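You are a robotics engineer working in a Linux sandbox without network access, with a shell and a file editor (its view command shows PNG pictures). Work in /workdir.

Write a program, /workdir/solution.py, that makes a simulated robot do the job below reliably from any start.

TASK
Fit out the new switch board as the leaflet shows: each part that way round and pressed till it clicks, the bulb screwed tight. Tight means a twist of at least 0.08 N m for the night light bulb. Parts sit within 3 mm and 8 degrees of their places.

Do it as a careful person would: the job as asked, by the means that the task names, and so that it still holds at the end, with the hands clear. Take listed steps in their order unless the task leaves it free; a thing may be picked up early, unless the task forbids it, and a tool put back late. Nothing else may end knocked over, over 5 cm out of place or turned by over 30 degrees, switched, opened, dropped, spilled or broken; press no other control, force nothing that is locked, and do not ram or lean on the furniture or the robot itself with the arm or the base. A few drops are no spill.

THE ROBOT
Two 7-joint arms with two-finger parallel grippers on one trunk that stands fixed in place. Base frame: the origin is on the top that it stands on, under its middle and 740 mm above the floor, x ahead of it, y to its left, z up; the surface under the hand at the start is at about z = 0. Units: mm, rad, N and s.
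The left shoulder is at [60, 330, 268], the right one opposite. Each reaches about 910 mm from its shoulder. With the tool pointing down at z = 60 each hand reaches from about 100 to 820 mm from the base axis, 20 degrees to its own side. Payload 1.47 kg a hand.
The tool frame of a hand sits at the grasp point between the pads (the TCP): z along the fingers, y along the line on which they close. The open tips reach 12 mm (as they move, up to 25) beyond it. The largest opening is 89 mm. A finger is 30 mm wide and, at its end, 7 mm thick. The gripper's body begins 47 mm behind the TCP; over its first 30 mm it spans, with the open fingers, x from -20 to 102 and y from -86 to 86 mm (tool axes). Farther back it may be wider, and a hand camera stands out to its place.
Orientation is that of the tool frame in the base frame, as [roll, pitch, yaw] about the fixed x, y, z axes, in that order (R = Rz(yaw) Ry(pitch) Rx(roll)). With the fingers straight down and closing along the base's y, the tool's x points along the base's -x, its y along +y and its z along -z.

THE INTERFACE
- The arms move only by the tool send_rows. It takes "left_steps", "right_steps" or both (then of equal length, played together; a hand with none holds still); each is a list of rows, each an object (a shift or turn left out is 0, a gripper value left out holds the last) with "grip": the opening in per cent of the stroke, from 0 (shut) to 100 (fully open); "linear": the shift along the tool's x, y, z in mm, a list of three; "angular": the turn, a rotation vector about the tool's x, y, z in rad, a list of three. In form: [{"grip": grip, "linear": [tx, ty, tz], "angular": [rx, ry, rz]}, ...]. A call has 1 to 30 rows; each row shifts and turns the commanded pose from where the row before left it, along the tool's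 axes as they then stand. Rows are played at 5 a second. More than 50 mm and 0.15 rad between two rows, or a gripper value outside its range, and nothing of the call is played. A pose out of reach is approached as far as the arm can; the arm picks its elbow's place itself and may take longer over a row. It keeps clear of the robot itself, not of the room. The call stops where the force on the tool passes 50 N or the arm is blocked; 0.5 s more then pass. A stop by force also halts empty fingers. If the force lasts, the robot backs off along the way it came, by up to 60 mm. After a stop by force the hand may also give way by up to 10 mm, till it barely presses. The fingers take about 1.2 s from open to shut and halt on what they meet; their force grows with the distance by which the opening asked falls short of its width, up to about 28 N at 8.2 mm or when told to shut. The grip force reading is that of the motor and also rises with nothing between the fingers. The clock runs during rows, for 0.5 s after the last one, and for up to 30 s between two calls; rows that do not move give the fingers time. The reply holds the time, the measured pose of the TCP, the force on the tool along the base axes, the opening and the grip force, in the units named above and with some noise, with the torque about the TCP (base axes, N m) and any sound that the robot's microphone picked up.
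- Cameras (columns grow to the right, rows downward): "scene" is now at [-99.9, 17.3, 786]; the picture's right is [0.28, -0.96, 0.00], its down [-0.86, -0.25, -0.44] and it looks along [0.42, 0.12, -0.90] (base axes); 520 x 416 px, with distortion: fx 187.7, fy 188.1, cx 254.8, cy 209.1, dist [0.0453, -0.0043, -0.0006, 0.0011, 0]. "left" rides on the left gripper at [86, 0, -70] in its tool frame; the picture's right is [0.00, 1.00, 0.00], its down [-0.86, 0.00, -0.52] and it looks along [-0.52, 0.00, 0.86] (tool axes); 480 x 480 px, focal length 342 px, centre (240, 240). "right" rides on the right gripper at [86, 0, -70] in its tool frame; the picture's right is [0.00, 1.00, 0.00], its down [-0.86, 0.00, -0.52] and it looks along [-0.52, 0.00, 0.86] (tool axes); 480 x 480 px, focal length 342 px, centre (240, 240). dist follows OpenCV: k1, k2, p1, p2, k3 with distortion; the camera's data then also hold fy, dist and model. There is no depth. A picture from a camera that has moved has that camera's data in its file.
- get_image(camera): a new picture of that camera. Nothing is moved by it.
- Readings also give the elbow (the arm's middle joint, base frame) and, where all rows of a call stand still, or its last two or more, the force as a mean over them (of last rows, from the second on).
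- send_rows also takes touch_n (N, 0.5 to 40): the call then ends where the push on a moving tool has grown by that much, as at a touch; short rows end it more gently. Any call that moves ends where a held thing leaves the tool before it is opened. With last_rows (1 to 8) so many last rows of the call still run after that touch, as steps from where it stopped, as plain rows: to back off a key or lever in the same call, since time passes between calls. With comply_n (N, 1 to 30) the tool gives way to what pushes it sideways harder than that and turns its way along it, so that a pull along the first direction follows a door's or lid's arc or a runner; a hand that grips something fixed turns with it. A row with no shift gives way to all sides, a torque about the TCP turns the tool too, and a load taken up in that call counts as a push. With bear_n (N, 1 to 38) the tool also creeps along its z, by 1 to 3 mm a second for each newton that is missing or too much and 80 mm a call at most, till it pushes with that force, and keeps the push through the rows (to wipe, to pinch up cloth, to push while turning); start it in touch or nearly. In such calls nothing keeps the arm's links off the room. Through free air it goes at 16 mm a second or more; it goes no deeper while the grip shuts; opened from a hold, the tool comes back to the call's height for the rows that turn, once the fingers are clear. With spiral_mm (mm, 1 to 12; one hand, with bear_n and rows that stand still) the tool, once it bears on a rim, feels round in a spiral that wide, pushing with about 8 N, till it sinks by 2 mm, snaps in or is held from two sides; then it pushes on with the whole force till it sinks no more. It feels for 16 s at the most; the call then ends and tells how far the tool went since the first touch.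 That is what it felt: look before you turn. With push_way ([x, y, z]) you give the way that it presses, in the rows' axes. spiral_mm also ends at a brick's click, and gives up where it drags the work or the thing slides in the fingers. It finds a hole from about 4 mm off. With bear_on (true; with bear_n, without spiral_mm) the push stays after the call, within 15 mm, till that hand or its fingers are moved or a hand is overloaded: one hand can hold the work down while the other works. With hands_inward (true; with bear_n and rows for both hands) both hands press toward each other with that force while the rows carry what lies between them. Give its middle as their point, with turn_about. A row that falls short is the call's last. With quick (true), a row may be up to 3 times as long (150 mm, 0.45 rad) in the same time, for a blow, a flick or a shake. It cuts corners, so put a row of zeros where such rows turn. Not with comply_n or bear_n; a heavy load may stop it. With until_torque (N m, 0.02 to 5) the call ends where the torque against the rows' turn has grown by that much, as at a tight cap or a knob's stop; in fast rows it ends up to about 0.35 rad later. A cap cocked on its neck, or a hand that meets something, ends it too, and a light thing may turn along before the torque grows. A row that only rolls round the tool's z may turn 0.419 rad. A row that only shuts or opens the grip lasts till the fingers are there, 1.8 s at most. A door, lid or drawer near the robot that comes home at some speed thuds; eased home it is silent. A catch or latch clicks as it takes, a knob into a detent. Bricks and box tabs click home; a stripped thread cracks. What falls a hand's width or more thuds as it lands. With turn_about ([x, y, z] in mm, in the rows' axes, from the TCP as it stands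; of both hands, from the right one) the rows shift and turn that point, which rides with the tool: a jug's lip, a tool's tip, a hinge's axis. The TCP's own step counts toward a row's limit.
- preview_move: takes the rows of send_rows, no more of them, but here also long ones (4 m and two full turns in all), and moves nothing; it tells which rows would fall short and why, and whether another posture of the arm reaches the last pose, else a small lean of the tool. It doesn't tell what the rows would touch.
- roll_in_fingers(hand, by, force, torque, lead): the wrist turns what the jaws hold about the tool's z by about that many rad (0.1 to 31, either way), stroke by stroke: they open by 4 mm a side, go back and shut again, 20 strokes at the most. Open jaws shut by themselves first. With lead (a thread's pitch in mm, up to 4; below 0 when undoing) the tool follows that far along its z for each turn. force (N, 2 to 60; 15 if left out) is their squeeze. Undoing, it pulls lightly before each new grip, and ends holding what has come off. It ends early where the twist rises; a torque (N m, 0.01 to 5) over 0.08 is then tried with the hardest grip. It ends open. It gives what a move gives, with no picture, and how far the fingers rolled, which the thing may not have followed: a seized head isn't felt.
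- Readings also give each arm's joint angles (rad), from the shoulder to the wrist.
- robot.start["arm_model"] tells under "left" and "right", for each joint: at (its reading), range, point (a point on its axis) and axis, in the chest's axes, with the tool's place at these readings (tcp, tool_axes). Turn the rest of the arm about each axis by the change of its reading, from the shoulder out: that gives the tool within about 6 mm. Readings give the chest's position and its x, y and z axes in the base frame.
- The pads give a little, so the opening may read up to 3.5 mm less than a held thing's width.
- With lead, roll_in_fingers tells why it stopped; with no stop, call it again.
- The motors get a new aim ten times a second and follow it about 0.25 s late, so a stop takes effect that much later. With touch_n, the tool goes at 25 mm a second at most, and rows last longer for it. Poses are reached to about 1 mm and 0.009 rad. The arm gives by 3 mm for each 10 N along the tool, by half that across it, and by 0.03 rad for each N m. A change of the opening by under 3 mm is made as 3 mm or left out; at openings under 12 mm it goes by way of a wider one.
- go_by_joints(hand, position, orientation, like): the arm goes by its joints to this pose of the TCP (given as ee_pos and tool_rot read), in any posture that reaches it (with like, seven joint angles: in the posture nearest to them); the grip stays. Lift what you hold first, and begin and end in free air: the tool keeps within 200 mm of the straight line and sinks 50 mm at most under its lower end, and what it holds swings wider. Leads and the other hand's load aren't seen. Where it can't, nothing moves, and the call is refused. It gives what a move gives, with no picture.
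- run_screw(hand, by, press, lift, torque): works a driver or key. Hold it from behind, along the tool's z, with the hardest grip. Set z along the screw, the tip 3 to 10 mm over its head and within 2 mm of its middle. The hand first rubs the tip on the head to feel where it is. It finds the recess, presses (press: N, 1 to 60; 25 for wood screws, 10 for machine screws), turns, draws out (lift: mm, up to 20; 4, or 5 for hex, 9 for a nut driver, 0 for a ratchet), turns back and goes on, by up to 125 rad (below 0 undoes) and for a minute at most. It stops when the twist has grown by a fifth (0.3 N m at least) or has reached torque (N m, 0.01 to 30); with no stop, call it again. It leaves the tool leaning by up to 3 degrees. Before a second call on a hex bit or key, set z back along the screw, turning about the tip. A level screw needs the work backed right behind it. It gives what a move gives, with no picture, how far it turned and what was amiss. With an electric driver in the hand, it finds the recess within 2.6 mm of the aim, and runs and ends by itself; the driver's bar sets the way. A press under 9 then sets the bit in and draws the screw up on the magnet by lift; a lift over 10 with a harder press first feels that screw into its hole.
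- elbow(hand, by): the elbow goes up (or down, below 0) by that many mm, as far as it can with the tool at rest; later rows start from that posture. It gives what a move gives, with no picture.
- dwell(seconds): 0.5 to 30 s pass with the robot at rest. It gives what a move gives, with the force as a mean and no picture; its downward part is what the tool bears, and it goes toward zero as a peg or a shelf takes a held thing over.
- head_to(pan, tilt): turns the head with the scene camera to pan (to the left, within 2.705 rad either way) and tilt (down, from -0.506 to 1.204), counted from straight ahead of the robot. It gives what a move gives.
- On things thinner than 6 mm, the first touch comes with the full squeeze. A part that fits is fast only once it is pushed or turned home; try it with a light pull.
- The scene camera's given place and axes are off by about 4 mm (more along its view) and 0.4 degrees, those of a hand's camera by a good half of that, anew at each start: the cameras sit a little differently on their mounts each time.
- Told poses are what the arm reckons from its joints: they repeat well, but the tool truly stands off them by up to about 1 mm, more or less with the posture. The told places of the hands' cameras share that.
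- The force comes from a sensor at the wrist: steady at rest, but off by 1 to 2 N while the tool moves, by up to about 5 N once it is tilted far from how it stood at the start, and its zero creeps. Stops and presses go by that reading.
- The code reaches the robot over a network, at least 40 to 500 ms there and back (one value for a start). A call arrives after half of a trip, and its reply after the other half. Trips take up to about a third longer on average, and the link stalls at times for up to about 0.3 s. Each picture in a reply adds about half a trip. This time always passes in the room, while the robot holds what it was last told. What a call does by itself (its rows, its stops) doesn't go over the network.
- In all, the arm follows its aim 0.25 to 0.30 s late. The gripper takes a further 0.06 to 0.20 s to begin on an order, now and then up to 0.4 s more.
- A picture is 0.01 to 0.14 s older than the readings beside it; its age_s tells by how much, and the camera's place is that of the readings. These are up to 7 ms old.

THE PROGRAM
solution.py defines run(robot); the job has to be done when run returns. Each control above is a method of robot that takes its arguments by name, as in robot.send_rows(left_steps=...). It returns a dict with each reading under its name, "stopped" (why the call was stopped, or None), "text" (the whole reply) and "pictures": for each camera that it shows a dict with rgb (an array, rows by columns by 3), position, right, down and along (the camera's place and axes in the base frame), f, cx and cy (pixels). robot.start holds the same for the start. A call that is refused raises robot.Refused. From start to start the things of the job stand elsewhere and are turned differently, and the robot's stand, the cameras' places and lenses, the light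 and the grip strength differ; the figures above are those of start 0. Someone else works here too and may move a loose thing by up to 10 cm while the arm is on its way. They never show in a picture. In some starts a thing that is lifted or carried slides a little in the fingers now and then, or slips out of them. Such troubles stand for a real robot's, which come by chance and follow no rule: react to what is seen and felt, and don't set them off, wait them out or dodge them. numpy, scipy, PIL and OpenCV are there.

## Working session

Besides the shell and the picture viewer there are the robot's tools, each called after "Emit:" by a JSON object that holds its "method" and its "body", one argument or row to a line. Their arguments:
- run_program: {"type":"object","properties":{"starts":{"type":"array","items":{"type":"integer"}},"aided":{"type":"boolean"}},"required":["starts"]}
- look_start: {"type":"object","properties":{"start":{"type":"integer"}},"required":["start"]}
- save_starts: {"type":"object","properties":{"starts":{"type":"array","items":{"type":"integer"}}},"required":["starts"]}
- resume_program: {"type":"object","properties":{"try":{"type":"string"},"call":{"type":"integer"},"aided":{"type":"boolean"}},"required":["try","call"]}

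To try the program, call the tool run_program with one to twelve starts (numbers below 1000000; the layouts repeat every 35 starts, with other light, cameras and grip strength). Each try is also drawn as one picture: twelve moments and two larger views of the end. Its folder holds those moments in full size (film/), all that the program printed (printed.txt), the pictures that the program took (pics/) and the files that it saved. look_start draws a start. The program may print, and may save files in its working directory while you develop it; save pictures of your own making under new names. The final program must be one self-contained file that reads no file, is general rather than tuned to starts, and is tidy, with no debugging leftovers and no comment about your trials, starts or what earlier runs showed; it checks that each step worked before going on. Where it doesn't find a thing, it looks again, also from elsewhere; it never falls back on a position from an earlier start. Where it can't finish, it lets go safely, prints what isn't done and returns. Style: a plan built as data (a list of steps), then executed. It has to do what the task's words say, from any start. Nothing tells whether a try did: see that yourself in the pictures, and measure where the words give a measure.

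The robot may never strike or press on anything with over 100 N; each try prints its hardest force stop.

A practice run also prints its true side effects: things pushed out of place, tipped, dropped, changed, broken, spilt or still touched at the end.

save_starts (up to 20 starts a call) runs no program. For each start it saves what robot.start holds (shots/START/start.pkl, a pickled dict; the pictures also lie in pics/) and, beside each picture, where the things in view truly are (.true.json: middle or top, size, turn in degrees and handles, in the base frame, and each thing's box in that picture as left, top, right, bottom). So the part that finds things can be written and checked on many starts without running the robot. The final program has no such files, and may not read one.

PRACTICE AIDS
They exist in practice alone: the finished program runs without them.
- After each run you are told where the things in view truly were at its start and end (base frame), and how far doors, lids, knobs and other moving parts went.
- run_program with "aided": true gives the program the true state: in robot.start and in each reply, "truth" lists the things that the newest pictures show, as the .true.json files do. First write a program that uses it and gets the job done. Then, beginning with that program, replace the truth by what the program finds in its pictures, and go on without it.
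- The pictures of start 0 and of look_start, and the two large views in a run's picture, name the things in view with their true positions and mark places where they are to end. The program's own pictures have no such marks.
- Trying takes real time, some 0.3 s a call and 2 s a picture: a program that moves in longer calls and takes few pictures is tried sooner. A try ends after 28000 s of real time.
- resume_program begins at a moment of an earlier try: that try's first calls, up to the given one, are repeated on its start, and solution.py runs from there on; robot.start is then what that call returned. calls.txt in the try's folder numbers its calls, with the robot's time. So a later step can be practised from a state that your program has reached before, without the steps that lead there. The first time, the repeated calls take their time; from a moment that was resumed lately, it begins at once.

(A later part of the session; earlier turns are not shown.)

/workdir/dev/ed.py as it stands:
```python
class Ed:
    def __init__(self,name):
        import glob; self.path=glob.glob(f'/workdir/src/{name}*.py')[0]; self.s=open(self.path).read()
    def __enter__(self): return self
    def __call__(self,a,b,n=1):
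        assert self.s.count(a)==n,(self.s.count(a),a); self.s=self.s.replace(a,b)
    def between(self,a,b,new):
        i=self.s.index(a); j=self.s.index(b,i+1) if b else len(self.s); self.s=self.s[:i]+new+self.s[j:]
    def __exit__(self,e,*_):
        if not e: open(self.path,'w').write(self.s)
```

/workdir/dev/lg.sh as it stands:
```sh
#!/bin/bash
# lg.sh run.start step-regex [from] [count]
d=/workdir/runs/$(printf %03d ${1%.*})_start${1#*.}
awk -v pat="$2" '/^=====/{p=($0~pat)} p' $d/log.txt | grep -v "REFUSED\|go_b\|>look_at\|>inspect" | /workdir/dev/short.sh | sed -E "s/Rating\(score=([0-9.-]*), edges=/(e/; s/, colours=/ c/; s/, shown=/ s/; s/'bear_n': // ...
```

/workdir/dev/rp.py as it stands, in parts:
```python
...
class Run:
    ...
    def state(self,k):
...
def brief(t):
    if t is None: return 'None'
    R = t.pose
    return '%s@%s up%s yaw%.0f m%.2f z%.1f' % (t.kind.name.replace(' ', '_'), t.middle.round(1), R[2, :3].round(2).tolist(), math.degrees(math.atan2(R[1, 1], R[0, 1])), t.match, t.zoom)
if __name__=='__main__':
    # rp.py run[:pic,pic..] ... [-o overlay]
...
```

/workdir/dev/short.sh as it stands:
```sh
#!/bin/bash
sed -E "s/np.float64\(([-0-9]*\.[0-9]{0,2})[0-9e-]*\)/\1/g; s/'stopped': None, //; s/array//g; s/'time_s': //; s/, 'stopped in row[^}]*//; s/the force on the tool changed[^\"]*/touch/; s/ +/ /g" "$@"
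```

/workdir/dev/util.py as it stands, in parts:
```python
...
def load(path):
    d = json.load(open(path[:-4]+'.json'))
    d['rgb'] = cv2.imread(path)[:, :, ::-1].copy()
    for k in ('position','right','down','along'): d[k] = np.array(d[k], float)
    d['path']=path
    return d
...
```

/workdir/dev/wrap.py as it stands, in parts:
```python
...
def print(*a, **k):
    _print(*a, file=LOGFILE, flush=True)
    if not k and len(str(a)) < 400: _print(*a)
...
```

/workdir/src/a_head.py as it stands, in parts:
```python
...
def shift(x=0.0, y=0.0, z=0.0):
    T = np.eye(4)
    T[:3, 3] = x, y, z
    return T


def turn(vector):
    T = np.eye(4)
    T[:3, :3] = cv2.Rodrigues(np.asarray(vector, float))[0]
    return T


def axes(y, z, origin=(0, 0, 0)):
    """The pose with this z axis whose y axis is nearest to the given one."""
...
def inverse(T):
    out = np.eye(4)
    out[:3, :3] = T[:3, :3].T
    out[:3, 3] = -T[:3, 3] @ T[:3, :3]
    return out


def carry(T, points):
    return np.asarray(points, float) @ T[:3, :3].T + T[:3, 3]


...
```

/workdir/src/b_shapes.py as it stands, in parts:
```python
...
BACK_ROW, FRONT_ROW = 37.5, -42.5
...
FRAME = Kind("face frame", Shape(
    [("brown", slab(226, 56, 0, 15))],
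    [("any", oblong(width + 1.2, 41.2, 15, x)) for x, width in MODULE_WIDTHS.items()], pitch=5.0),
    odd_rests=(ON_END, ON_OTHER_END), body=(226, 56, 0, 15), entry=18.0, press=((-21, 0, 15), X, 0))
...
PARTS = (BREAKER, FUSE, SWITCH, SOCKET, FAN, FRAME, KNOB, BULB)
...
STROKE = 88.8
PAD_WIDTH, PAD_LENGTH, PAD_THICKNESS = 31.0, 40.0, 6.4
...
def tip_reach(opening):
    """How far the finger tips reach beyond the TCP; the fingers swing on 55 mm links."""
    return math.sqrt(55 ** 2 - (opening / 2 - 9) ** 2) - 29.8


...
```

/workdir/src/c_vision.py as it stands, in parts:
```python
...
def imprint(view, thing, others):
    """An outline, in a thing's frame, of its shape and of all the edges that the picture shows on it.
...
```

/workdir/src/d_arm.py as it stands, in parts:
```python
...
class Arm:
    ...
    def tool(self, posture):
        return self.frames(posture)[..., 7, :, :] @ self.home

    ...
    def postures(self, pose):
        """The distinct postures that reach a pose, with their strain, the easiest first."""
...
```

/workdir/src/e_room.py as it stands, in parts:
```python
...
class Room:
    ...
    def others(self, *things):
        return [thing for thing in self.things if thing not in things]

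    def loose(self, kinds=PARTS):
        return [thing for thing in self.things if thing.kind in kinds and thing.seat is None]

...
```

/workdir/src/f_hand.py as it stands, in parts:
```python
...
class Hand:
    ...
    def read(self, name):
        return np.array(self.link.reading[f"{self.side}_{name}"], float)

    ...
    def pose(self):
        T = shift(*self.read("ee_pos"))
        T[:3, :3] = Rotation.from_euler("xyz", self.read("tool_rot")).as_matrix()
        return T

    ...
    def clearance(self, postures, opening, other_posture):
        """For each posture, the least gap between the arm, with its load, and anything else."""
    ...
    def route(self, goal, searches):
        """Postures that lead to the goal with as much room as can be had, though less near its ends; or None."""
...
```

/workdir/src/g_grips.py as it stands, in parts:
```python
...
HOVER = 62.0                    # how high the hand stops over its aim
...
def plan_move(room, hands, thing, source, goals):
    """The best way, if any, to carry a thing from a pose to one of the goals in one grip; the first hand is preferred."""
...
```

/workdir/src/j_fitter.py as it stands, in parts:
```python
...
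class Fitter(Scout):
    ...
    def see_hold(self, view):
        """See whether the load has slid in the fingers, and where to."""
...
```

```bash
cd /workdir/dev && cat > e_tmp.py <<'E'
from ed import Ed
with Ed('g_') as e:
    e.between('''        long = breadth > STROKE''','''            covered = between_pads''','''        for tips in tip_poses(axes(across, -up, centre), breadth, 15 if kind.is_round or across[2] else 7.5):
''')
    e('''cost = 3 * (1 - min(share, 0.8)) + 0.05 * off_centre + 0.02 * abs(aside)''','''cost = 3 * (1 - min(share, 0.8)) + 0.05 * off_centre + 0.02 * abs((tips[:3, 3] - centre) @ tips[:3, 0])''')
    e('''def between_pads(''','''def tip_poses(square, breadth, step):
    """Poses of the finger tips near the one that comes squarely to the middle of a face of this breadth."""
    if breadth > STROKE:
        return [square @ shift(aside, 0, 4 - abs(lean) * PAD_WIDTH / 2) @ turn(Y * lean)
                for lean in np.radians((-15, -7.5, 0, 7.5, 15)) for aside in (0, -20, 20, -45, 45, -75, 75)]
    return [square @ turn(Y * lean) @ shift(aside, 0, depth) for lean in np.radians(np.arange(-180, 180, step))
            for aside in (0, -4, 4, -8, 8) for depth in (-9, -7, -5, -2, 1, 4, 8)]


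def between_pads(''')
E
python3 e_tmp.py; cat > t33.py <<'E'
from rp import *
for n,k in (('18.7',58),('18.8',65)):
    R=Run(n)
    f,v=R.state(k); room=f.room; th=room.loose([FRAME])[0]; print(brief(th))
    for att in range(3):
        t0=time.time(); m=plan_move(room,f.hands,th,th.pose,[room.board.pose@shift(0,FRONT_ROW,22)])
        if not m: print('none'); break
        h=m.hand; print(h.side,m.cost,m.source.hover,m.target.hover,carry(m.grip,(0,0,tip_reach(56))))
        keep=f.link.reading; f.link.reading=dict(keep); f.link.reading[h.side+'_joint angles']=m.source.hover; f.link.reading[h.other.side+'_joint angles']=h.other.parking;f.link.reading[h.side+'_width']=56; f.link.reading[h.side+'_ee_pos']=h.arm.tool(m.source.hover)[:3,3]
        h.load,h.hold=th,inverse(m.grip)
        print(h.clearance(np.array([m.source.hover,m.target.hover]),56,h.other.parking))
        for s in [(h.plain_route,22),(h.plain_route,10),(h.winding_route,10),(h.winding_route,3)]:
            w=h.route(m.target.hover,[s])
            if w: print(s[0].__name__,s[1],[h.arm.tool(q)[:3,3].round() for q in w],time.time()-t0); break
        h.load=None; f.link.reading=keep
        if w: break
        h.dead_ends+=[m.source.hover,m.target.hover]
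E
python3 t33.py | head -40
```

```text
face_frame@[ -80.2 -198.     7.5] up[0.0, 0.0, 1.0] yaw78 m0.84 z1.3
right 7.090594743633593 [ 0.88 -0.48  1.33  2.62 -2.62 -0.82  1.98] [ 0.82  0.38  0.48  1.93 -0.13  0.99  0.57] [ 0.   -0.    5.53]
[29.12 14.87]
right 11.335891079745315 [ 0.85 -0.56  1.33  2.63 -2.54 -0.85 -1.27] [ 0.71  0.4   0.6   1.93 -0.19  1.   -2.52] [ 0.   -0.    5.53]
[28.62 14.87]
right 16.721312923773212 [ 1.68 -0.33  0.41  2.79 -2.74 -0.6   1.96] [ 1.58  0.2  -0.28  2.2  -0.02  0.63  0.54] [-0.    0.    5.53]
[29.12 18.3 ]
face_frame@[ -58.8 -173.5    7.5] up[0.0, 0.0, 1.0] yaw-1 m0.84 z0.8
left 8.007517741766112 [ 0.81  0.52  1.05  2.13 -0.74  0.74  0.74] [-0.09 -0.6   0.73  2.81  0.65  0.95 -2.25] [ 0.   -0.    5.53]
[ 8.48 38.59]
winding_route 10 [array([ -83., -153.,  133.]), array([  15., -143.,  118.]), array([275.,  77., 177.]), array([275., 154., 111.])] 16.641441106796265
```

```bash
cd /workdir/dev && cat > t34.py <<'E'
from rp import *
R=Run('18.7')
f,v=R.state(58); room=f.room; th=room.loose([FRAME])[0]
m=plan_move(room,f.hands,th,th.pose,[room.board.pose@shift(0,FRONT_ROW,22)])
h=m.hand
keep=f.link.reading; f.link.reading=dict(keep); f.link.reading[h.side+'_joint angles']=m.source.hover; f.link.reading[h.other.side+'_joint angles']=h.other.parking;f.link.reading[h.side+'_width']=56; f.link.reading[h.side+'_ee_pos']=h.arm.tool(m.source.hover)[:3,3]
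h.load,h.hold=th,inverse(m.grip)
print([brief(t) for t in room.loose()])
line=np.linspace(m.source.hover,m.target.hover,13)
print(np.column_stack([h.arm.tool(line)[:,:3,3],h.arm.tool(line)[:,:3,2],h.clearance(line,56,h.other.parking)]))
print(h.arm.low,h.arm.high)
for T in (shift(z=HOVER)@th.pose@m.grip,shift(z=HOVER)@m.target.pose@m.grip):
    q,c=h.arm.postures(T); print(np.column_stack([q,c,h.clearance(q,56,h.other.parking)])[:14])
E
python3 t34.py
```

```text
['night_light_bulb@[310.7 263.9  12. ] up[1.0, 0.0, -0.03] yaw-68 m0.93 z0.7', 'fan_speed_knob@[ 155.4 -158.6    8.5] up[0.0, 0.0, 1.0] yaw-115 m0.95 z0.8', 'circuit_breaker@[ 45.7 -31.1  17. ] up[1.0, 0.0, 0.0] yaw3 m0.67 z0.3', 'face_frame@[ -80.2 -198.     7.5] up[0.0, 0.0, 1.0] yaw78 m0.84 z1.3']
[[ -83.03 -197.42   89.16    0.13   -0.03   -0.99   29.12]
 [-151.4  -140.69   97.03   -0.12    0.12   -0.99   29.81]
 [-199.74  -69.72  125.41   -0.29    0.29   -0.91  -15.56]
 [-218.97    9.48  165.47   -0.35    0.48   -0.81  -40.  ]
 [-205.55   88.75  206.84   -0.31    0.63   -0.71  -55.49]
 [-161.98  159.3   239.91   -0.2     0.74   -0.64  -61.93]
 [ -95.92  213.44  257.8    -0.03    0.77   -0.63  -50.19]
 [ -18.4   246.12  257.49    0.13    0.73   -0.67  -62.2 ]
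 [  58.55  255.88  240.08    0.24    0.61   -0.76  -72.4 ]
 [ 124.33  245.12  210.06    0.28    0.44   -0.85  -70.59]
 [ 171.7   219.47  174.02    0.24    0.24   -0.94  -50.12]
 [ 197.8   186.53  138.99    0.1     0.05   -0.99  -19.32]
 [ 204.31  154.27  111.06   -0.09   -0.09   -0.99   14.87]]
[-2.97 -1.94 -2.97  0.03 -2.97 -1.58 -2.97] [2.97 1.98 2.97 3.08 2.97 3.03 2.97]
[[  0.88  -0.48   1.33   2.62  -2.62  -0.82   1.98   0.26  29.12]
 [  1.56  -1.18   1.07   2.98   0.89   1.31  -1.18   2.09 -27.83]
 [  1.8   -0.92   0.82   3.02   0.63   1.08  -0.96   2.25  -4.77]
 [  2.    -0.81   0.58   3.04   0.41   0.99  -0.79   2.41  23.08]
 [  2.61  -0.73  -0.2    3.05  -0.24   0.94  -0.31   2.47  29.12]
 [  0.19   1.13   2.13   2.97  -0.92   1.35   0.24   2.48 -16.54]
 [  2.18  -0.75   0.34   3.05   0.21   0.94  -0.64   2.51  29.12]
 [  2.44  -0.72   0.02   3.05  -0.06   0.93  -0.44   2.53  29.12]
 [  2.8   -0.76  -0.43   3.03  -0.42   0.99  -0.17   3.1   29.12]
 [  2.97  -0.83  -0.64   3.02  -0.59   1.06  -0.04   5.2   29.12]]
[[ 1.28  0.34 -0.02  1.93  0.08  0.99  0.43  0.   14.87]
 [ 1.09  0.34  0.18  1.93  0.    0.98  0.48  0.   14.87]
 [ 1.48  0.35 -0.24  1.93  0.17  0.99  0.36  0.   14.87]
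 [ 1.68  0.37 -0.46  1.93  0.26  1.01  0.3   0.01 14.87]
 [ 0.82  0.38  0.48  1.93 -0.13  0.99  0.57  0.01 14.87]
 [ 1.96  0.46 -0.78  1.92  0.43  1.05  0.18  0.05 14.87]
 [ 0.55  0.46  0.78  1.93 -0.3   1.02  0.69  0.05 14.87]
 [ 2.15  0.59 -1.03  1.9   0.61  1.13  0.06  0.13 14.87]
 [ 0.34  0.61  1.06  1.91 -0.52  1.09  0.84  0.14 14.87]
 [ 2.28  0.78 -1.25  1.88  0.82  1.26 -0.07  0.28 14.87]
 [-0.93 -0.66  2.01  1.89  0.7   1.18  0.    0.59 14.87]
 [ 0.88  1.04  0.87  1.1   2.49 -1.38 -2.28  0.99 -9.78]
 [ 1.31  0.91 -0.13  1.06 -2.97 -1.3  -2.76  3.68 14.85]]
```

```bash
cd /workdir && dev/lg.sh 18.12 "left switch" 0 26 | grep -v "pic[0-9]* \|<inspect\|>pick"; dev/lg.sh 18.8 "left fuse" 25 26 | grep -v "pic[0-9]* \|<inspect\|>pick"; dev/lg.sh 18.15 "left switch" 0 18 | grep -v "pic[0-9]* \|<inspect\|>pick";  dev/lg.sh 18.17 "check" 0 18
```

```text
===== fit the left switch module
 #100 t181 l 1 {'grip': 100} [292.1 365.9 108.1] F [-0.2 -0.3 -0.1] w 88.8 
 identify 327 switch_module@[276. 382.1 12. ] up[1.0, 0.0, 0.0] yaw-130 m0.79 z1.8 241 switch_module@[276. 382. 12.] up[-1.0, 0.0, 0.0] yaw50 m0.66 z1.8
 <plan_move Move left cost12.4 w40 open54/54 lean52/38 
 refit switch module e0.71 c0.83 s1.00
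 <confirm switch_module@[275.8 382.4 11.6] up[1.0, 0.0, 0.0] yaw-130 m0.79 z1.8
 #105 t190 l 1 {'grip': 61} [295. 365.6 89.5] F [-0.4 -0.5 0.2] w 54.0 
 #106 t191 l 1 [295.2 366.6 79.4] F [-0.8 -0.5 0.6] w 54.0 
 #107 t194 l 2 {'touch_n': 6.0} [294.2 366.3 27.6] F [-0.7 -0.8 0.2] w 54.0 
 #108 t195 l 1 {'grip': 0} [294.3 366.2 27.5] F [-0.7 -0.5 0.1] w 0.0 
 #109 t197 l 1 {'grip': 61} [294.3 366.2 27.4] F [-0.7 -0.6 0.2] w 54.0 
fit the left switch module: the fingers did not close squarely on the switch module
 >back_off
 #110 t198 l 3 [295.2 366.3 89.7] F [-1.1 -0.8 0.2] w 54.0 
 #112 t202 l 1 {'grip': 100} [469.4 455.5 110.7] F [-0.4 -0.1 0. ] w 88.8 
 identify 290 switch_module@[461.1 455.9 12. ] up[1.0, 0.0, 0.0] yaw111 m0.76 z1.8 233 switch_module@[464.9 457.3 12. ] up[-1.0, 0.0, 0.0] yaw111 m0.70 z1.8
 <plan_move Move left cost10.1 w40 open54/54 lean38/53 
 refit switch module e0.79 c0.63 s1.00
 #86 t167 l 2 {'touch_n': 6.0} [301.8 412.5 50.5] F [-0.1 -0.1 -0.2] w 48.0 
 #87 t169 l 1 {'touch_n': 4} [301.1 412. 30.2] F [-0.2 -0.2 -0.3] w 48.0 
 #88 t170 l 1 {'grip': 70} [302.3 411.9 30.3] F [ 0. -0.1 -0.3] w 62.1 
 #89 t172 l 3 [302.2 412.2 92.4] F [ 0.1 -0.3 -0.1] w 62.1 
 <set_aside True 
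 #94 t181 l 1 {'grip': 100} [320. 411.7 107.2] F [-0.2 -0.3 0.2] w 88.8 
 identify 387 fuse_carrier@[310.6 411.7 10. ] up[1.0, 0.0, 0.0] yaw90 m0.88 z1.8 163 fuse_carrier@[310.4 411.8 16.1] up[0.83, 0.0, -0.56] yaw90 m0.57 z1.9
 <plan_move Move left cost12.9 w48 open62/62 lean30/60 
 refit fuse carrier e0.83 c0.86 s1.00
 <confirm fuse_carrier@[310.8 411.9 9.4] up[1.0, 0.0, 0.0] yaw90 m0.88 z1.8
 #99 t189 l 1 {'grip': 70} [287.5 411.6 94.4] F [-0.6 0.4 0.4] w 62.1 
 #100 t190 l 1 [287.7 411.8 84.1] F [-0.4 0.1 0.1] w 62.1 
 #101 t192 l 2 {'touch_n': 6.0} [288. 411.8 32.2] F [-0.5 0.2 0.6] w 62.1 
 #102 t194 l 1 {'grip': 0} [287.9 412.1 32.1] F [-0.5 0.2 0.2] w 0.0 
 #103 t196 l 1 {'grip': 70} [287.9 412. 32. ] F [-0.5 0.2 0.3] w 61.5 
fit the left fuse carrier: the fingers did not close squarely on the fuse carrier
 >back_off
 #104 t198 l 3 [287.4 412.1 93.3] F [-0.6 0.2 0.3] w 61.5 
 #108 t206 l 1 {'grip': 100} [615.6 352.5 107.8] F [-0.2 -0.1 -0.1] w 88.8 
 identify 371 fuse_carrier@[624.7 352.3 10. ] up[1.0, 0.0, 0.0] yaw-76 m0.86 z1.8 162 fuse_carrier@[635.4 354.9 10. ] up[1.0, 0.0, 0.0] yaw104 m0.55 z1.9
===== fit the left switch module
 #98 t200 l 1 {'grip': 100} [255.6 261.8 110.3] F [ 0.3 0. -0.4] w 88.7 
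 identify 316 switch_module@[246.5 262.3 12. ] up[1.0, 0.0, 0.0] yaw109 m0.80 z1.8 270 switch_module@[250.4 263.7 12. ] up[1.0, 0.0, 0.0] yaw-71 m0.78 z1.8
 <plan_move Move left cost22.5 w40 open54/54 lean38/52 
 refit switch module e0.86 c0.64 s1.00
 <confirm switch_module@[246.6 262.3 11.8] up[1.0, 0.0, 0.0] yaw109 m0.80 z1.8
 #102 t208 l 1 {'grip': 61} [224.3 255. 93.5] F [ 0.2 0. -0.2] w 54.1 
 #103 t209 l 1 [224.4 254.9 84.1] F [0.3 0.1 0. ] w 54.1 
 #104 t210 l 2 {'touch_n': 6.0} [224.7 254.8 72.7] F [ 0.3 0.3 -0.1] w 54.1 
fit the left switch module: the fingers met something on their way to the switch module
 >back_off
 #105 t211 l 3 [224.7 254.5 124.3] F [ 0.3 0.4 -0.4] w 54.1 
 #108 t220 l 1 {'grip': 100} [579.4 581.9 109.8] F [ 0.3 0. -0.6] w 88.7 
===== check the board
 #416 pic87 right cpu0
 refit board e0.87 c0.87 s0.56
 <see_seat [ 0.6 0.5 -0.6] [0. 0. 0.]deg
 stands (e0.87 c0.63 s0.80) [-0.7 0.5 -0.6] [0.2 0.1 0. ]deg
 stands (e0.86 c0.86 s1.0) [0.3 0.1 0.9] [-0.2 0.9 -0. ]deg
 stands (e0.88 c0.85 s1.0) [-0.1 0.1 1. ] [-0.1 0. 0.1]deg
 stands (e0.78 c0.81 s0.37) [-0.8 0.6 -1. ] [0.1 0.1 0.1]deg
 stands (e0.82 c0.90 s0.43) [-0.6 0.7 -2. ] [-0.1 0.7 0. ]deg
 stands (e0.93 c0.94 s0.66) [ 0.1 -0.1 0.4] [-0.3 0.1 -0.1]deg
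 stands (e0.94 c0.58 s0.38) [-0.1 -0. 0.5] [ 0.6 0.1 -0.1]deg
 stands (e0.86 c0.86 s0.8) [ 0.2 0.5 -0.2] [0.3 0.4 0.3]deg
 stands (e0.94 c0.93 s1.0) [-0.6 -0.9 1.4] [-0. 0.1 -0. ]deg
 stands (e0.92 c0.94 s0.85) [ 0.4 0.6 -1.1] [-0.1 0.2 0. ]deg
The switch board is fitted out.
```

```bash
cd /workdir && dev/lg.sh 18.12 "bulb" 0 110 | grep -v "<inspect\|>pick\|<see_hold .0. 0. 0.\|refit" | cut -c1-150
```

```text
===== screw in the night light bulb
 #316 t533 l 1 {'grip': 100} [584.1 267.1 110.4] F [-0.4 0.5 0.2] w 88.8 
 #317 pic70 left cpu0
 identify 159 night_light_bulb@[587.9 260. 12. ] up[1.0, 0.0, -0.03] yaw-139 m0.84 z1.7 81 night_light_bulb@[591.9 255. 12. ] up[1.0, 0.0, -0.03] yaw3
 >set_aside night_light_bulb@[587.9 260. 12. ] up[1.0, 0.0, -0.03] yaw-139 m0.84 z1.7
 <plan_move Move left cost8.7 w56 open70/70 lean2/2 
 <plan_move Move left cost5.5 w24 open38/38 lean47/45 
 #319 pic71 left cpu0
 <confirm night_light_bulb@[587.9 260.1 11.9] up[1.0, 0.0, -0.03] yaw-139 m0.84 z1.7
 #320 t542 l 1 {'grip': 79} [582.6 254.4 92. ] F [-0.2 0.5 0.4] w 70.0 
 #321 t543 l 1 [581.8 254.5 82.1] F [0.1 0.4 0.1] w 70.0 
 #322 t546 l 2 {'touch_n': 6.0} [582.2 254.5 29.3] F [-0.3 0.6 0.6] w 70.0 
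 #323 t548 l 1 {'grip': 0} [582.2 254.4 29.6] F [-0.4 0.3 0.7] w 56.0 
 #324 pic72 left cpu0
 took [-0. -0.4 0.1] [-0. -0.3 -0. ]deg (e0.80 c0.95 s0.48)
 #325 t549 l 1 {'touch_n': 15} [582.3 254.6 44.5] F [-0.4 0.7 0.3] w 56.0 
 #326 t550 l 2 [582.3 254.7 91.8] F [-0.5 0.8 0.2] w 56.0 
 >put_down
 #328 pic73 left cpu0
 agree 0.36 0.65 [-1.5 0.4 -0. ] [-0. -0. 0.5]deg 246
 <see_hold [-1.5 0.4 -0. ] [-0. -0. 0.5]deg
 #329 t556 l 2 {'touch_n': 6.0} [493.8 434.3 51.2] F [0. 0.3 0.1] w 56.0 
 #330 t558 l 1 {'touch_n': 4} [493.8 434.6 31.2] F [-0.8 1.1 3.2] w 56.0 
 #331 t559 l 1 {'grip': 79} [493.8 434.9 30.1] F [-0.1 0.7 0.7] w 70.0 
 #332 t560 l 3 [494.7 434.1 93.2] F [-0.4 0.6 0.2] w 70.0 
 <set_aside True 
 #334 t568 l 1 {'grip': 100} [503. 427.2 108.6] F [-0.5 0.3 0.1] w 88.8 
 #335 pic74 left cpu0
 identify 187 night_light_bulb@[494. 417.6 12. ] up[1.0, 0.0, -0.03] yaw89 m0.91 z1.8 108 night_light_bulb@[484.1 417.7 12. ] up[1.0, 0.0, -0.03] yaw-
 #337 pic75 left cpu0
 identify 337 night_light_bulb@[494.2 417.6 12. ] up[1.0, 0.0, -0.03] yaw89 m0.85 z1.8 211 night_light_bulb@[484.3 418. 12. ] up[1.0, 0.0, -0.03] yaw-
 <plan_move Move left cost5.3 w24 open38/38 lean47/45 
 #339 pic76 left cpu0
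 <confirm night_light_bulb@[494.5 417.6 11.5] up[1.0, 0.0, -0.03] yaw89 m0.85 z1.8
 #340 t578 l 1 {'grip': 43} [478.4 417.7 94.1] F [0.4 0.2 0.8] w 38.0 
 #341 t579 l 1 [478.7 417.5 83.9] F [0.2 0.7 0.5] w 38.0 
 #342 t582 l 2 {'touch_n': 6.0} [478.7 417.8 31.6] F [0.1 0.1 0.6] w 38.0 
 #343 t583 l 1 {'grip': 0} [478.8 417.7 31.5] F [0. 0.3 0.5] w 23.6 
 #344 pic77 left cpu0
 took [ 0.3 -0.1 -0.1] [ 0.2 -0. -0. ]deg (e0.75 c0.98 s1.0)
 #345 t585 l 1 {'touch_n': 15} [478.4 417.8 47. ] F [0.5 0.5 0.4] w 23.6 
 #346 t586 l 2 [478.6 417.9 93.8] F [0.5 0.7 0.4] w 23.2 
 #350 pic78 left cpu0
 agree 0.38 0.44 [ 0.9 0.1 -3.6] [-0. -1.3 0. ]deg 576
 <see_seat [-1. 0.3 -0.2] [0. 0. 0.1]deg
 #351 t596 l 2 {'touch_n': 6.0} [364.2 117.3 90.3] F [-1.2 0.4 0.2] w 23.2 
 #352 pic79 left cpu0
 agree 0.54 0.60 [-6.8 -0.1 -1.8] [-0. -1.6 -0. ]deg 576
 <see_seat [ 0.1 -0. 0.1] [0. 0. 0.1]deg
 #353 t597 l 1 {'touch_n': 6.0} [364.4 116.6 84.9] F [-1.3 0.5 -0.2] w 23.2 
 #354 t599 l 6 {4.0} [364.3 116.6 81.9] F [-1.8 0.9 3.6] w 23.2 
 #355 t601 l 6 {4.0} [364.3 116.6 81.9] F [-1.9 0.7 3.7] w 23.2 
 entered [-0.1 -0.3 4.2] [-0.1 0.2 0. ]deg
 #356 t608 l 6 {8.0, 'spiral_mm': 3} [364.1 116.5 82.1] F [-0.4 -0.2 -0.3] w 23.2 STOP stopped in row 6 (left hand): it sank and bears again, or is he
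 {'stopped': 'stopped in row 6 (left hand): it sank and bears again, or is held from two sides; the commanded pose is now the measured one', 'the left
 #357 pic80 left cpu0
 agree 0.56 0.51 [-10.8 -0.1 -0.5] [-0. -7.9 -0. ]deg 576
 entered [ 0.2 -0.3 4.2] [-0.3 -0.5 -0.6]deg
 #358 t609 l 2 [363.8 116.7 111.9] F [-1.2 -0.3 0. ] w 23.2 
 #359 pic81 left cpu0
 agree 0.31 0.44 [-10.6 -0.1 -3.8] [-0. -7.7 0. ]deg 576
 <see_hold [-10.6 -0.1 -3.8] [-0. -7.7 0. ]deg
 <see_seat [-0. -0.1 -0.1] [0. 0. 0.1]deg
 #360 t612 l 2 {'touch_n': 6.0} [379.8 121.1 90.1] F [-1.6 -0.1 0.2] w 23.2 
 #361 pic82 left cpu0
 agree 0.37 0.43 [13.8 0.1 -3.8] [-0. -0.4 0. ]deg 576
 <see_seat [-0.1 0.1 0.3] [ 0. 0. -0.1]deg
 #362 t613 l 1 {'touch_n': 6.0} [379.7 121.1 87.6] F [-1.7 0.6 1.2] w 23.2 STOP stopped in row 1 (left hand): touch
screw in the night light bulb: the night light bulb met something over its seat
 >back_off
 #363 t614 l 3 [380.1 121.5 149.3] F [-1.2 0.1 -0.3] w 23.2 
 >put_down
 #368 pic83 left cpu0
 agree 0.37 0.51 [14.7 0.2 -8.3] [-0. -0.2 0. ]deg 576
 <see_hold [14.7 0.2 -8.3] [-0. -0.2 0. ]deg
 #369 t624 l 2 {'touch_n': 6.0} [470.9 418.6 53.8] F [0.3 0.4 0.3] w 22.8 
 #370 t626 l 1 {'touch_n': 4} [471.3 418.1 34.1] F [0.1 0.3 0.8] w 22.8 STOP stopped in row 1 (left hand): touch
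 #371 t627 l 1 {'grip': 43} [471.3 418.1 34.1] F [0.3 0.3 0.4] w 37.6 
 #372 t629 l 3 [470.9 418.4 96.7] F [0.6 0.4 0.2] w 37.6 
 #374 t633 l 1 {'grip': 100} [502.9 417.8 110.8] F [-0.2 0.5 -0.1] w 88.8 
 #375 pic84 left cpu0
 identify 185 night_light_bulb@[491.9 418. 12. ] up[1.0, 0.0, -0.03] yaw89 m0.89 z1.8 111 night_light_bulb@[481.9 418.1 12. ] up[1.0, 0.0, -0.03] yaw-
 #377 pic85 left cpu0
 identify 372 night_light_bulb@[492. 417.9 12. ] up[1.0, 0.0, -0.03] yaw89 m0.89 z1.8 214 night_light_bulb@[482.1 418. 12. ] up[1.0, 0.0, -0.03] yaw-9
 >set_aside night_light_bulb@[492. 417.9 12. ] up[1.0, 0.0, -0.03] yaw89 m0.89 z1.8
 <plan_move Move left cost2.1 w24 open38/38 lean2/2 
 <plan_move Move left cost5.2 w24 open38/38 lean32/60 
 #379 pic86 left cpu0
 <confirm night_light_bulb@[492.1 417.9 11.8] up[1.0, 0.0, -0.03] yaw89 m0.89 z1.8
 #380 t644 l 1 {'grip': 43} [485.7 417.6 95.4] F [-0.3 0.4 0.1] w 37.6 
 #381 t645 l 1 [485.2 417.7 85. ] F [-0.3 0.4 0.3] w 37.6 
 #382 t647 l 2 {'touch_n': 6.0} [485.6 418. 33.1] F [-0.1 0.6 -0.3] w 37.6 
 #383 t649 l 1 {'grip': 0} [485.6 418.1 33. ] F [-0.1 0. 0.1] w 23.6 
```

```bash
cd /workdir/dev && cat t28.py; cat t18.py; grep -n -A22 "^def imprint" ../src/c_vision.py; grep -n -A22 "^def edges_found" ../src/c_vision.py; python3 - <<'E'
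import pickle
for d,ks,n in (('018_start12',(27,28,36,37,38,39),'switch module'),('018_start8',range(22,34),'fuse carrier')):
    L=pickle.load(open(f'/workdir/runs/{d}/log.pkl','rb'))
    for k in ks: print(k,[t.get('middle') for t in L[k-1]['truth'] if t['name']==n])
E
```

```text
from rp import *
for a in sys.argv[1:]:
  n,ks=a.split(':'); r=Run(n)
  for k in map(int,ks.split(',')):
    f,v=r.state(k); th=f.hand.load; t=min(f.truth,key=lambda t:math.dist(t['centre'],th.middle)); B=inverse(f.room.board.pose)
    balls=carry_balls(f.hand.pose,hand_balls(f.hand.opening)); g=f.room.gaps(balls,[th])
    print(k,th.middle,{a:b for a,b in t.items() if a in('centre','yaw','tilt')},'board',f.room.board.pose[:3,3],yaw_of(f.room.board.pose),'gap',g.min(),carry(B,balls[g.argmin(),:3]),'hold',carry(f.hand.hold,(0,0,11)))
from rp import *
ims=[]
for a in sys.argv[1:]:
  n,ks=a.split(':'); r=Run(n)
  for k in map(int,ks.split(',')):
    f,v=r.state(k); th=f.hand.load or min(f.room.loose(),key=lambda t:math.dist(t.middle,f.hand.pose[:3,3])); z=v.zoom(th.middle)
    ims.append(overlay(v,[th],round(8.5/z*32/max(th.kind.shape.radius,20)),th.middle,600,gamma=.8,label=f'{n}:{k}'))
while len(ims)%3: ims.append(ims[0]*0)
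Image.fromarray(np.vstack([np.hstack(ims[i:i+3]) for i in range(0,len(ims),3)])).save('../v/a.png')
309:def imprint(view, thing, others):
310-    """An outline, in a thing's frame, of its shape and of all the edges that the picture shows on it.
311-
312-    Faces that are seen at a grazing angle mirror the room and are left out.
313-    """
314-    shape, back = thing.kind.shape, inverse(thing.pose)
315-    pixels = np.argwhere(view.cover([thing], 2) & view.free & (view.contrast > view.faint))[:, ::-1]
316-    pixels = np.vstack([pixels, view.pixels(thing.middle).round()])
317-    grain = view.grain(0)[view.index(pixels)]
318-    angle = np.arctan2(grain[:, 1], grain[:, 0]) / 2
319-    across = np.column_stack([np.cos(angle), np.sin(angle)])
320-    offset, contrast = view.find_edges(pixels, across, 1.5)
321-    eye, far = carry(back, view.eye), carry(back, view.eye + 500 * view.rays(pixels + across * offset[:, None]))
322-    share = np.minimum(shape.meets(far, eye, 0.6), 1)
323-    points, ways = eye + (far - eye) * share[:, None], (across[:, ::-1] * (1, -1)) @ (back @ view.pose)[:3, :2].T
324-    keep = (abs(offset) <= 0.5) & (contrast > 1.5 * view.faint) & (share < 1) & (shape.facing(points, eye, 0.6) > 0.35)
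325-    keep = np.flatnonzero(keep & view.unhidden(carry(thing.pose, points), others))[::3]
326-    seen = shape.edges_seen(eye)[0]
327-    return Outline(np.vstack([points[keep], shape.edge[seen]]), np.vstack([ways[keep], shape.way[seen]]))
328-
329-
286:def edges_found(view, shape, pose, others=()):
287-    """How much of the shape's edges the picture has in the right places, and how much of them is in sight."""
288-    points, across, length = edge_samples(view, shape, pose, others)
289-    if len(points) < 4:
290-        return 0.0, 1.0
291-    pixels = view.pixels(points)
292-    length = length * view.free.ravel()[view.index(pixels)]
293-    offset, contrast = view.find_edges(pixels, across, 2.0)
294-    return (contrast ** 2 / (contrast ** 2 + view.faint ** 2) * np.exp(-(offset / 1.5) ** 2)) @ length, length.sum() + 1
295-
296-
297-def rate(view, shape, pose, others=()):
298-    """How well the picture bears out that the shape is at this pose."""
299-    whole = shape.faces_seen(carry(inverse(pose), view.eye))[0]
300-    points, colour, area = face_samples(view, shape, pose, others)
301-    index = view.index(view.pixels(points))
302-    free = view.free.ravel()[index]
303-    colours = view.colours[colour, index] @ area
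304-    edges, length = edges_found(view, shape, pose, others)
305-    return Rating(1.5 * (edges - 0.4 * length) + colours, edges / length, colours / (area @ free + 1),
306-                  free.sum() / max(len(whole), 1))
307-
308-
27 [None, None]
28 [None, None]
36 [None, None]
37 [None, None]
38 [None, None]
39 [None, None]
22 [None]
23 [None]
24 [None, None]
25 [None, None]
26 [None, None]
27 [None, None]
28 [None, None]
29 [None, None]
30 [None, None]
31 [None]
32 [None]
33 [None]
```

```bash
cd /workdir/dev && python3 t28.py 18.12:77,78,79,80,81,83 | cut -c1-110; python3 t18.py 18.12:77,78,79,80,81,83; python3 - <<'E'
import pickle
for d,ks,n in (('018_start12',(27,28,36,37,38,39),'switch module'),('018_start8',range(22,36),'fuse carrier')):
    L=pickle.load(open(f'/workdir/runs/{d}/log.pkl','rb'))
    for k in ks: print(k,[t.get('centre') for t in L[k-1]['truth'] if t['name']==n])
E
```

```text
27 [[461.0, 455.0, 12.0], [276.0, 382.0, 12.0]]
28 [[461.0, 455.0, 12.0], [212.0, 395.0, 12.0]]
36 [[417.0, 483.0, 12.0], [403.0, 284.0, 89.0]]
37 [[417.0, 483.0, 12.0], [403.0, 283.0, 48.0]]
38 [[417.0, 483.0, 12.0], [403.0, 283.0, 27.0]]
39 [[417.0, 483.0, 12.0], [403.0, 283.0, 27.0]]
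22 [[535.0, 119.0, 10.0]]
23 [[313.0, 412.0, 72.0]]
24 [[624.0, 352.0, 10.0], [311.0, 412.0, 10.0]]
25 [[624.0, 352.0, 10.0], [311.0, 412.0, 10.0]]
26 [[624.0, 352.0, 10.0], [298.0, 504.0, 10.0]]
27 [[624.0, 352.0, 10.0], [298.0, 504.0, 10.0]]
28 [[624.0, 352.0, 10.0], [298.0, 504.0, 10.0]]
29 [[353.0, 119.0, 102.0], [298.0, 504.0, 10.0]]
30 [[352.0, 118.0, 60.0], [298.0, 504.0, 10.0]]
31 [[298.0, 504.0, 10.0]]
32 [[298.0, 504.0, 10.0]]
33 [[298.0, 504.0, 10.0]]
34 [[298.0, 504.0, 10.0]]
35 [[353.0, 119.0, 41.0], [319.0, 85.0, 102.0]]Traceback (most recent call last):
  File "/workdir/dev/t28.py", line 5, in <module>
    f,v=r.state(k); th=f.hand.load; t=min(f.truth,key=lambda t:math.dist(t['centre'],th.middle)); B=inverse(f.room.board.pose)
                                      ~~~^^^^^^^^^^^^^^^^^^^^^^^^^^^^^^^^^^^^^^^^^^^^^^^^^^^^^^^
  File "/workdir/dev/t28.py", line 5, in <lambda>
    f,v=r.state(k); th=f.hand.load; t=min(f.truth,key=lambda t:math.dist(t['centre'],th.middle)); B=inverse(f.room.board.pose)
                                                                                     ^^^^^^^^^
AttributeError: 'NoneType' object has no attribute 'middle'
```

View /workdir/v/a.png

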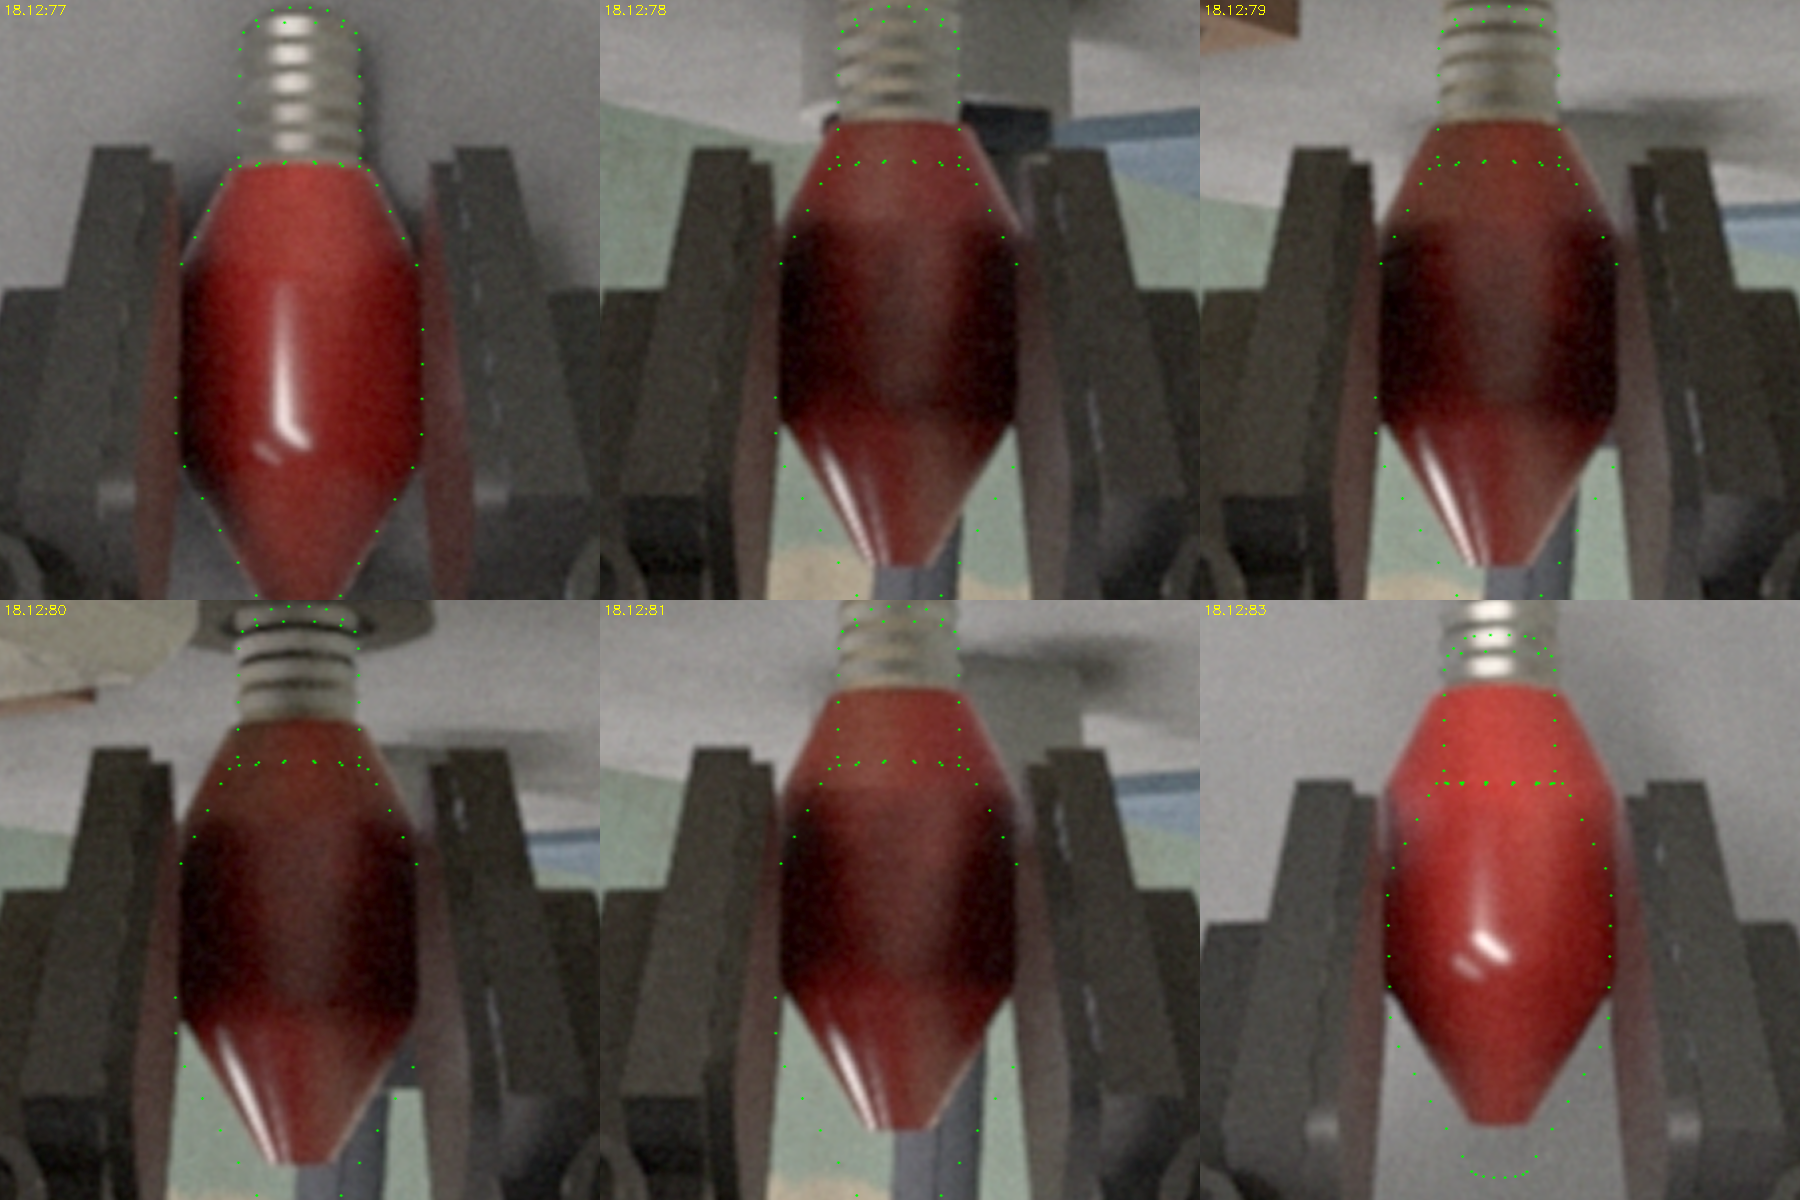

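```bash
cd /workdir/dev && nproc && sed -n 195,284p ../src/c_vision.py && cat > t35.py <<'E'
from rp import *
from multiprocessing import Pool
def say(*a): pass
for _f in sorted(glob.glob('/workdir/src/j_*.py')): exec(open(_f).read())
import rp; rp.Fitter=Fitter
def one(d):
    R=Run(os.path.basename(d).replace('_start','.')); out=[]; L=R.log
    held=lambda e: e['camera']!='scene' and e['hands'][e['camera']]['load'] is not None
    for i in range(1,len(L)):
        if not held(L[i]): continue
        f,v=R.state(i+1); h=f.hand; th=h.load
        name=lambda t: th.kind.name in t['name']
        if not held(L[i-1]):
            f0,v0=R.state(i); hold=h.hold; t0=min(f0.room.loose([th.kind]),key=lambda t:math.dist(t.middle,f0.hand.pose[:3,3])); t0.pose=f0.hand.pose@hold
            imp=imprint(v0,t0,f0.room.others(t0)); first=carry(hold,th.kind.shape.middle)
        h.hold=hold; th.pose=h.pose@hold; f.imprint=imp; t1=time.process_time(); f.see_hold(v); hold=h.hold
        T=[t['centre'] for t in f.truth if name(t)]
        if not T: continue
        c=carry(inverse(h.pose),min(T,key=lambda c:math.dist(c,th.middle)))
        if math.dist(c,first)<30: out.append((os.path.basename(d),i+1,th.kind.name,c-first,carry(hold,th.kind.shape.middle)-c,time.process_time()-t1))
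    return out
if __name__=='__main__':
    rows=sum(Pool().map(one,sorted(glob.glob('/workdir/runs/01[678]*')+glob.glob('/workdir/runs/019*')+glob.glob('/workdir/runs/02[01]*')),1),[])
    for kind in PARTS:
        r=[x for x in rows if x[2]==kind.name]; sl=np.array([np.linalg.norm(x[3][::2]) for x in r]); er=np.array([np.linalg.norm(x[4][::2]) for x in r])
        print('%-18s n%d still rms %.2f | slid n%d rms %.2f cpu %.1f'%(kind.name,len(r),np.sqrt(np.mean(er[sl<2]**2)),(sl>=2).sum(),np.sqrt(np.mean(er[sl>=2]**2)) if (sl>=2).any() else 0,np.mean([x[5] for x in r])))
    for x in rows:
        if np.linalg.norm(x[4][::2])>2.3: print(x[0][1:].replace('_start','.')+':%d'%x[1],x[2],'slid',x[3].round(1),'err',x[4].round(1))
E
OMP_NUM_THREADS=1 OPENBLAS_NUM_THREADS=1 timeout 570 python3 t35.py
```

```text
2
    points, colour = carry(pose, shape.face[seen]), shape.colour[seen]
    weight = area / 8 * np.where(colour == shape.colour[0], 1, TELLING[colour]) * (colour > 0)
    colour = np.where(shape.normal[seen] @ pose[2, :3] < 0.6, SIDE_OF[colour], colour)
    keep = view.unhidden(points, others)
    return points[keep], colour[keep], weight[keep]


def scan(views, shape, poses, shifts, step, others=()):
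    """Try every pose at every shift; gives (score, pose) for the best shift of each, best first."""
    found = []
    shifts = shifts[:, None].astype(np.float32)
    for pose in poses:
        score = np.zeros(len(shifts))
        for view in views:
            points, across, weight = (a[::2] for a in edge_samples(view, shape, pose, others))
            index = view.index(view.pixels(points + shifts))
            wanted = np.column_stack([across[:, 0] ** 2 - across[:, 1] ** 2, 2 * across[:, 0] * across[:, 1]])
            grain = view.grain(0.6 * step * view.zoom(carry(pose, shape.middle)))[index]
            agree = grain[..., 0] * wanted[:, 0] + grain[..., 1] * wanted[:, 1]
            score += ((agree - 0.3) * view.free.ravel()[index]) @ weight * 2
            if isinstance(shape, Shape):
                points, colour, weight = face_samples(view, shape, pose, others)
                score += view.colours[colour, view.index(view.pixels(points + shifts))] @ weight
        best = score.argmax()
        found.append((score[best], shift(*shifts[best, 0]) @ pose))
    return sorted(found, key=lambda entry: -entry[0])


def disc(radius, step, a=X, b=Y):
    """Shifts on a grid within a circle in the plane of a and b."""
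    ticks = np.arange(-int(radius / step), int(radius / step) + 1) * step
    return np.array([u * a + v * b for u in ticks for v in ticks if math.hypot(u, v) <= radius + step / 2])


def adjust(views, shape, place, spread, reaches, others=()):
    """Fit unknowns, zero at first and about as large as spread, to the edges in the views.

    place(x, view) gives the poses of the shape and of the camera for the unknowns x.
    """
    spread = np.asarray(spread, float)
    x = np.zeros(len(spread))
    for reach in reaches:
        normal, right = np.eye(len(x)), -x
        for view in views:
            pose, view.pose = place(x * spread, view)
            points, across, weight = edge_samples(view, shape, pose, others)
            if len(points) < 4:
                continue
            pixels, own = view.pixels(points), carry(inverse(pose), points)
            offset, contrast = view.find_edges(pixels, across, reach)
            weight = weight / weight.max() * view.free.ravel()[view.index(pixels)]
            weight *= contrast ** 2 / (contrast ** 2 + (2 * view.faint) ** 2)
            weight *= 1 / (1 + (offset / (0.3 * reach)) ** 2) / (0.4 * reach) ** 2
            slopes = np.zeros((len(points), len(x)))
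            for k in np.flatnonzero(spread):
                moved, camera = place((x + 0.01 * np.eye(len(x))[k]) * spread, view)
                slopes[:, k] = np.sum((view.project(carry(inverse(camera) @ moved, own)) - pixels) * across, 1) / 0.01
            normal += slopes.T @ (slopes * weight[:, None])
            right = right + slopes.T @ (offset * weight)
        x = x + np.linalg.solve(normal, right)
    for view in views:
        view.pose = place(x * spread, view)[1]
    return x * spread


FLAT = (5, 5, 0, 0, 0, 0.2)                 # a thing that lies on a known surface
TUMBLED = (5, 5, 5, 0.2, 0.2, 0.2)
COARSE_TO_FINE = (5, 5, 3.5, 3.5, 2.5, 2, 1.5, 1.5)


def refine(views, shape, pose, spread, others=(), reaches=COARSE_TO_FINE, frame=UPRIGHT):
    """The pose that fits the edges, moved about the shape's middle along the axes of frame."""
    pivot = frame.copy()
    pivot[:3, 3] = carry(pose, shape.middle)
    rest = inverse(pivot) @ pose
    x = adjust(views, shape, lambda x, view: (pivot @ nudge(x) @ rest, view.pose), spread, reaches, others)
    return pivot @ nudge(x) @ rest


@dataclass
class Rating:
    score: float        # the weight of evidence
    edges: float        # the share of the edges that are there
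    colours: float      # how well the colours agree, -1 to 1
    shown: float        # the share of the shape that is in sight

    @property
    def match(self):
        return 0.65 * self.edges + 0.35 * self.colours

circuit breaker    n54 still rms 0.69 | slid n3 rms 0.84 cpu 0.3
fuse carrier       n115 still rms 0.89 | slid n4 rms 0.54 cpu 0.3
switch module      n103 still rms 0.71 | slid n3 rms 0.95 cpu 0.3
socket module      n51 still rms 0.61 | slid n7 rms 0.67 cpu 0.3
fan speed module   n50 still rms 0.70 | slid n1 rms 0.78 cpu 0.3
face frame         n55 still rms 0.79 | slid n11 rms 16.26 cpu 0.9
fan speed knob     n62 still rms 0.83 | slid n0 rms 0.00 cpu 0.1
night light bulb   n72 still rms 0.87 | slid n18 rms 5.38 cpu 0.2
16.28:52 face frame slid [19.8  0.3 -0.8] err [-19.8  -0.3   0.8]
16.28:53 face frame slid [19.4 -0.4 -0.3] err [-19.4   0.4   0.3]
16.28:54 face frame slid [19.9  0.2 -0.2] err [-20.   -0.3  -0.6]
16.28:55 face frame slid [19.  -0.3 -0.1] err [-19.1   0.2  -0.6]
16.28:62 face frame slid [18.2 -0.2 -1.1] err [-18.2   0.2   1.1]
16.28:63 face frame slid [18.5 -0.4 -0.9] err [-18.5   0.4   0.9]
16.28:64 face frame slid [18.4 -0.5 -0.4] err [-18.8   0.6   0.3]
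16.28:65 face frame slid [18.2 -0.2 -0.8] err [-18.6   0.3   0.7]
18.12:78 night light bulb slid [2.8 0.6 2.9] err [-2.8 -0.6 -2.9]
18.12:79 night light bulb slid [ 2.6 -0.3  3.4] err [-2.6  0.3 -3.4]
18.12:80 night light bulb slid [2.1 0.1 3.2] err [-2.1 -0.1 -3.2]
18.12:81 night light bulb slid [5.  0.5 4.3] err [-12.3  -0.4   8.7]
18.12:82 night light bulb slid [5.  0.  4.6] err [-12.3   0.1   8.5]
```

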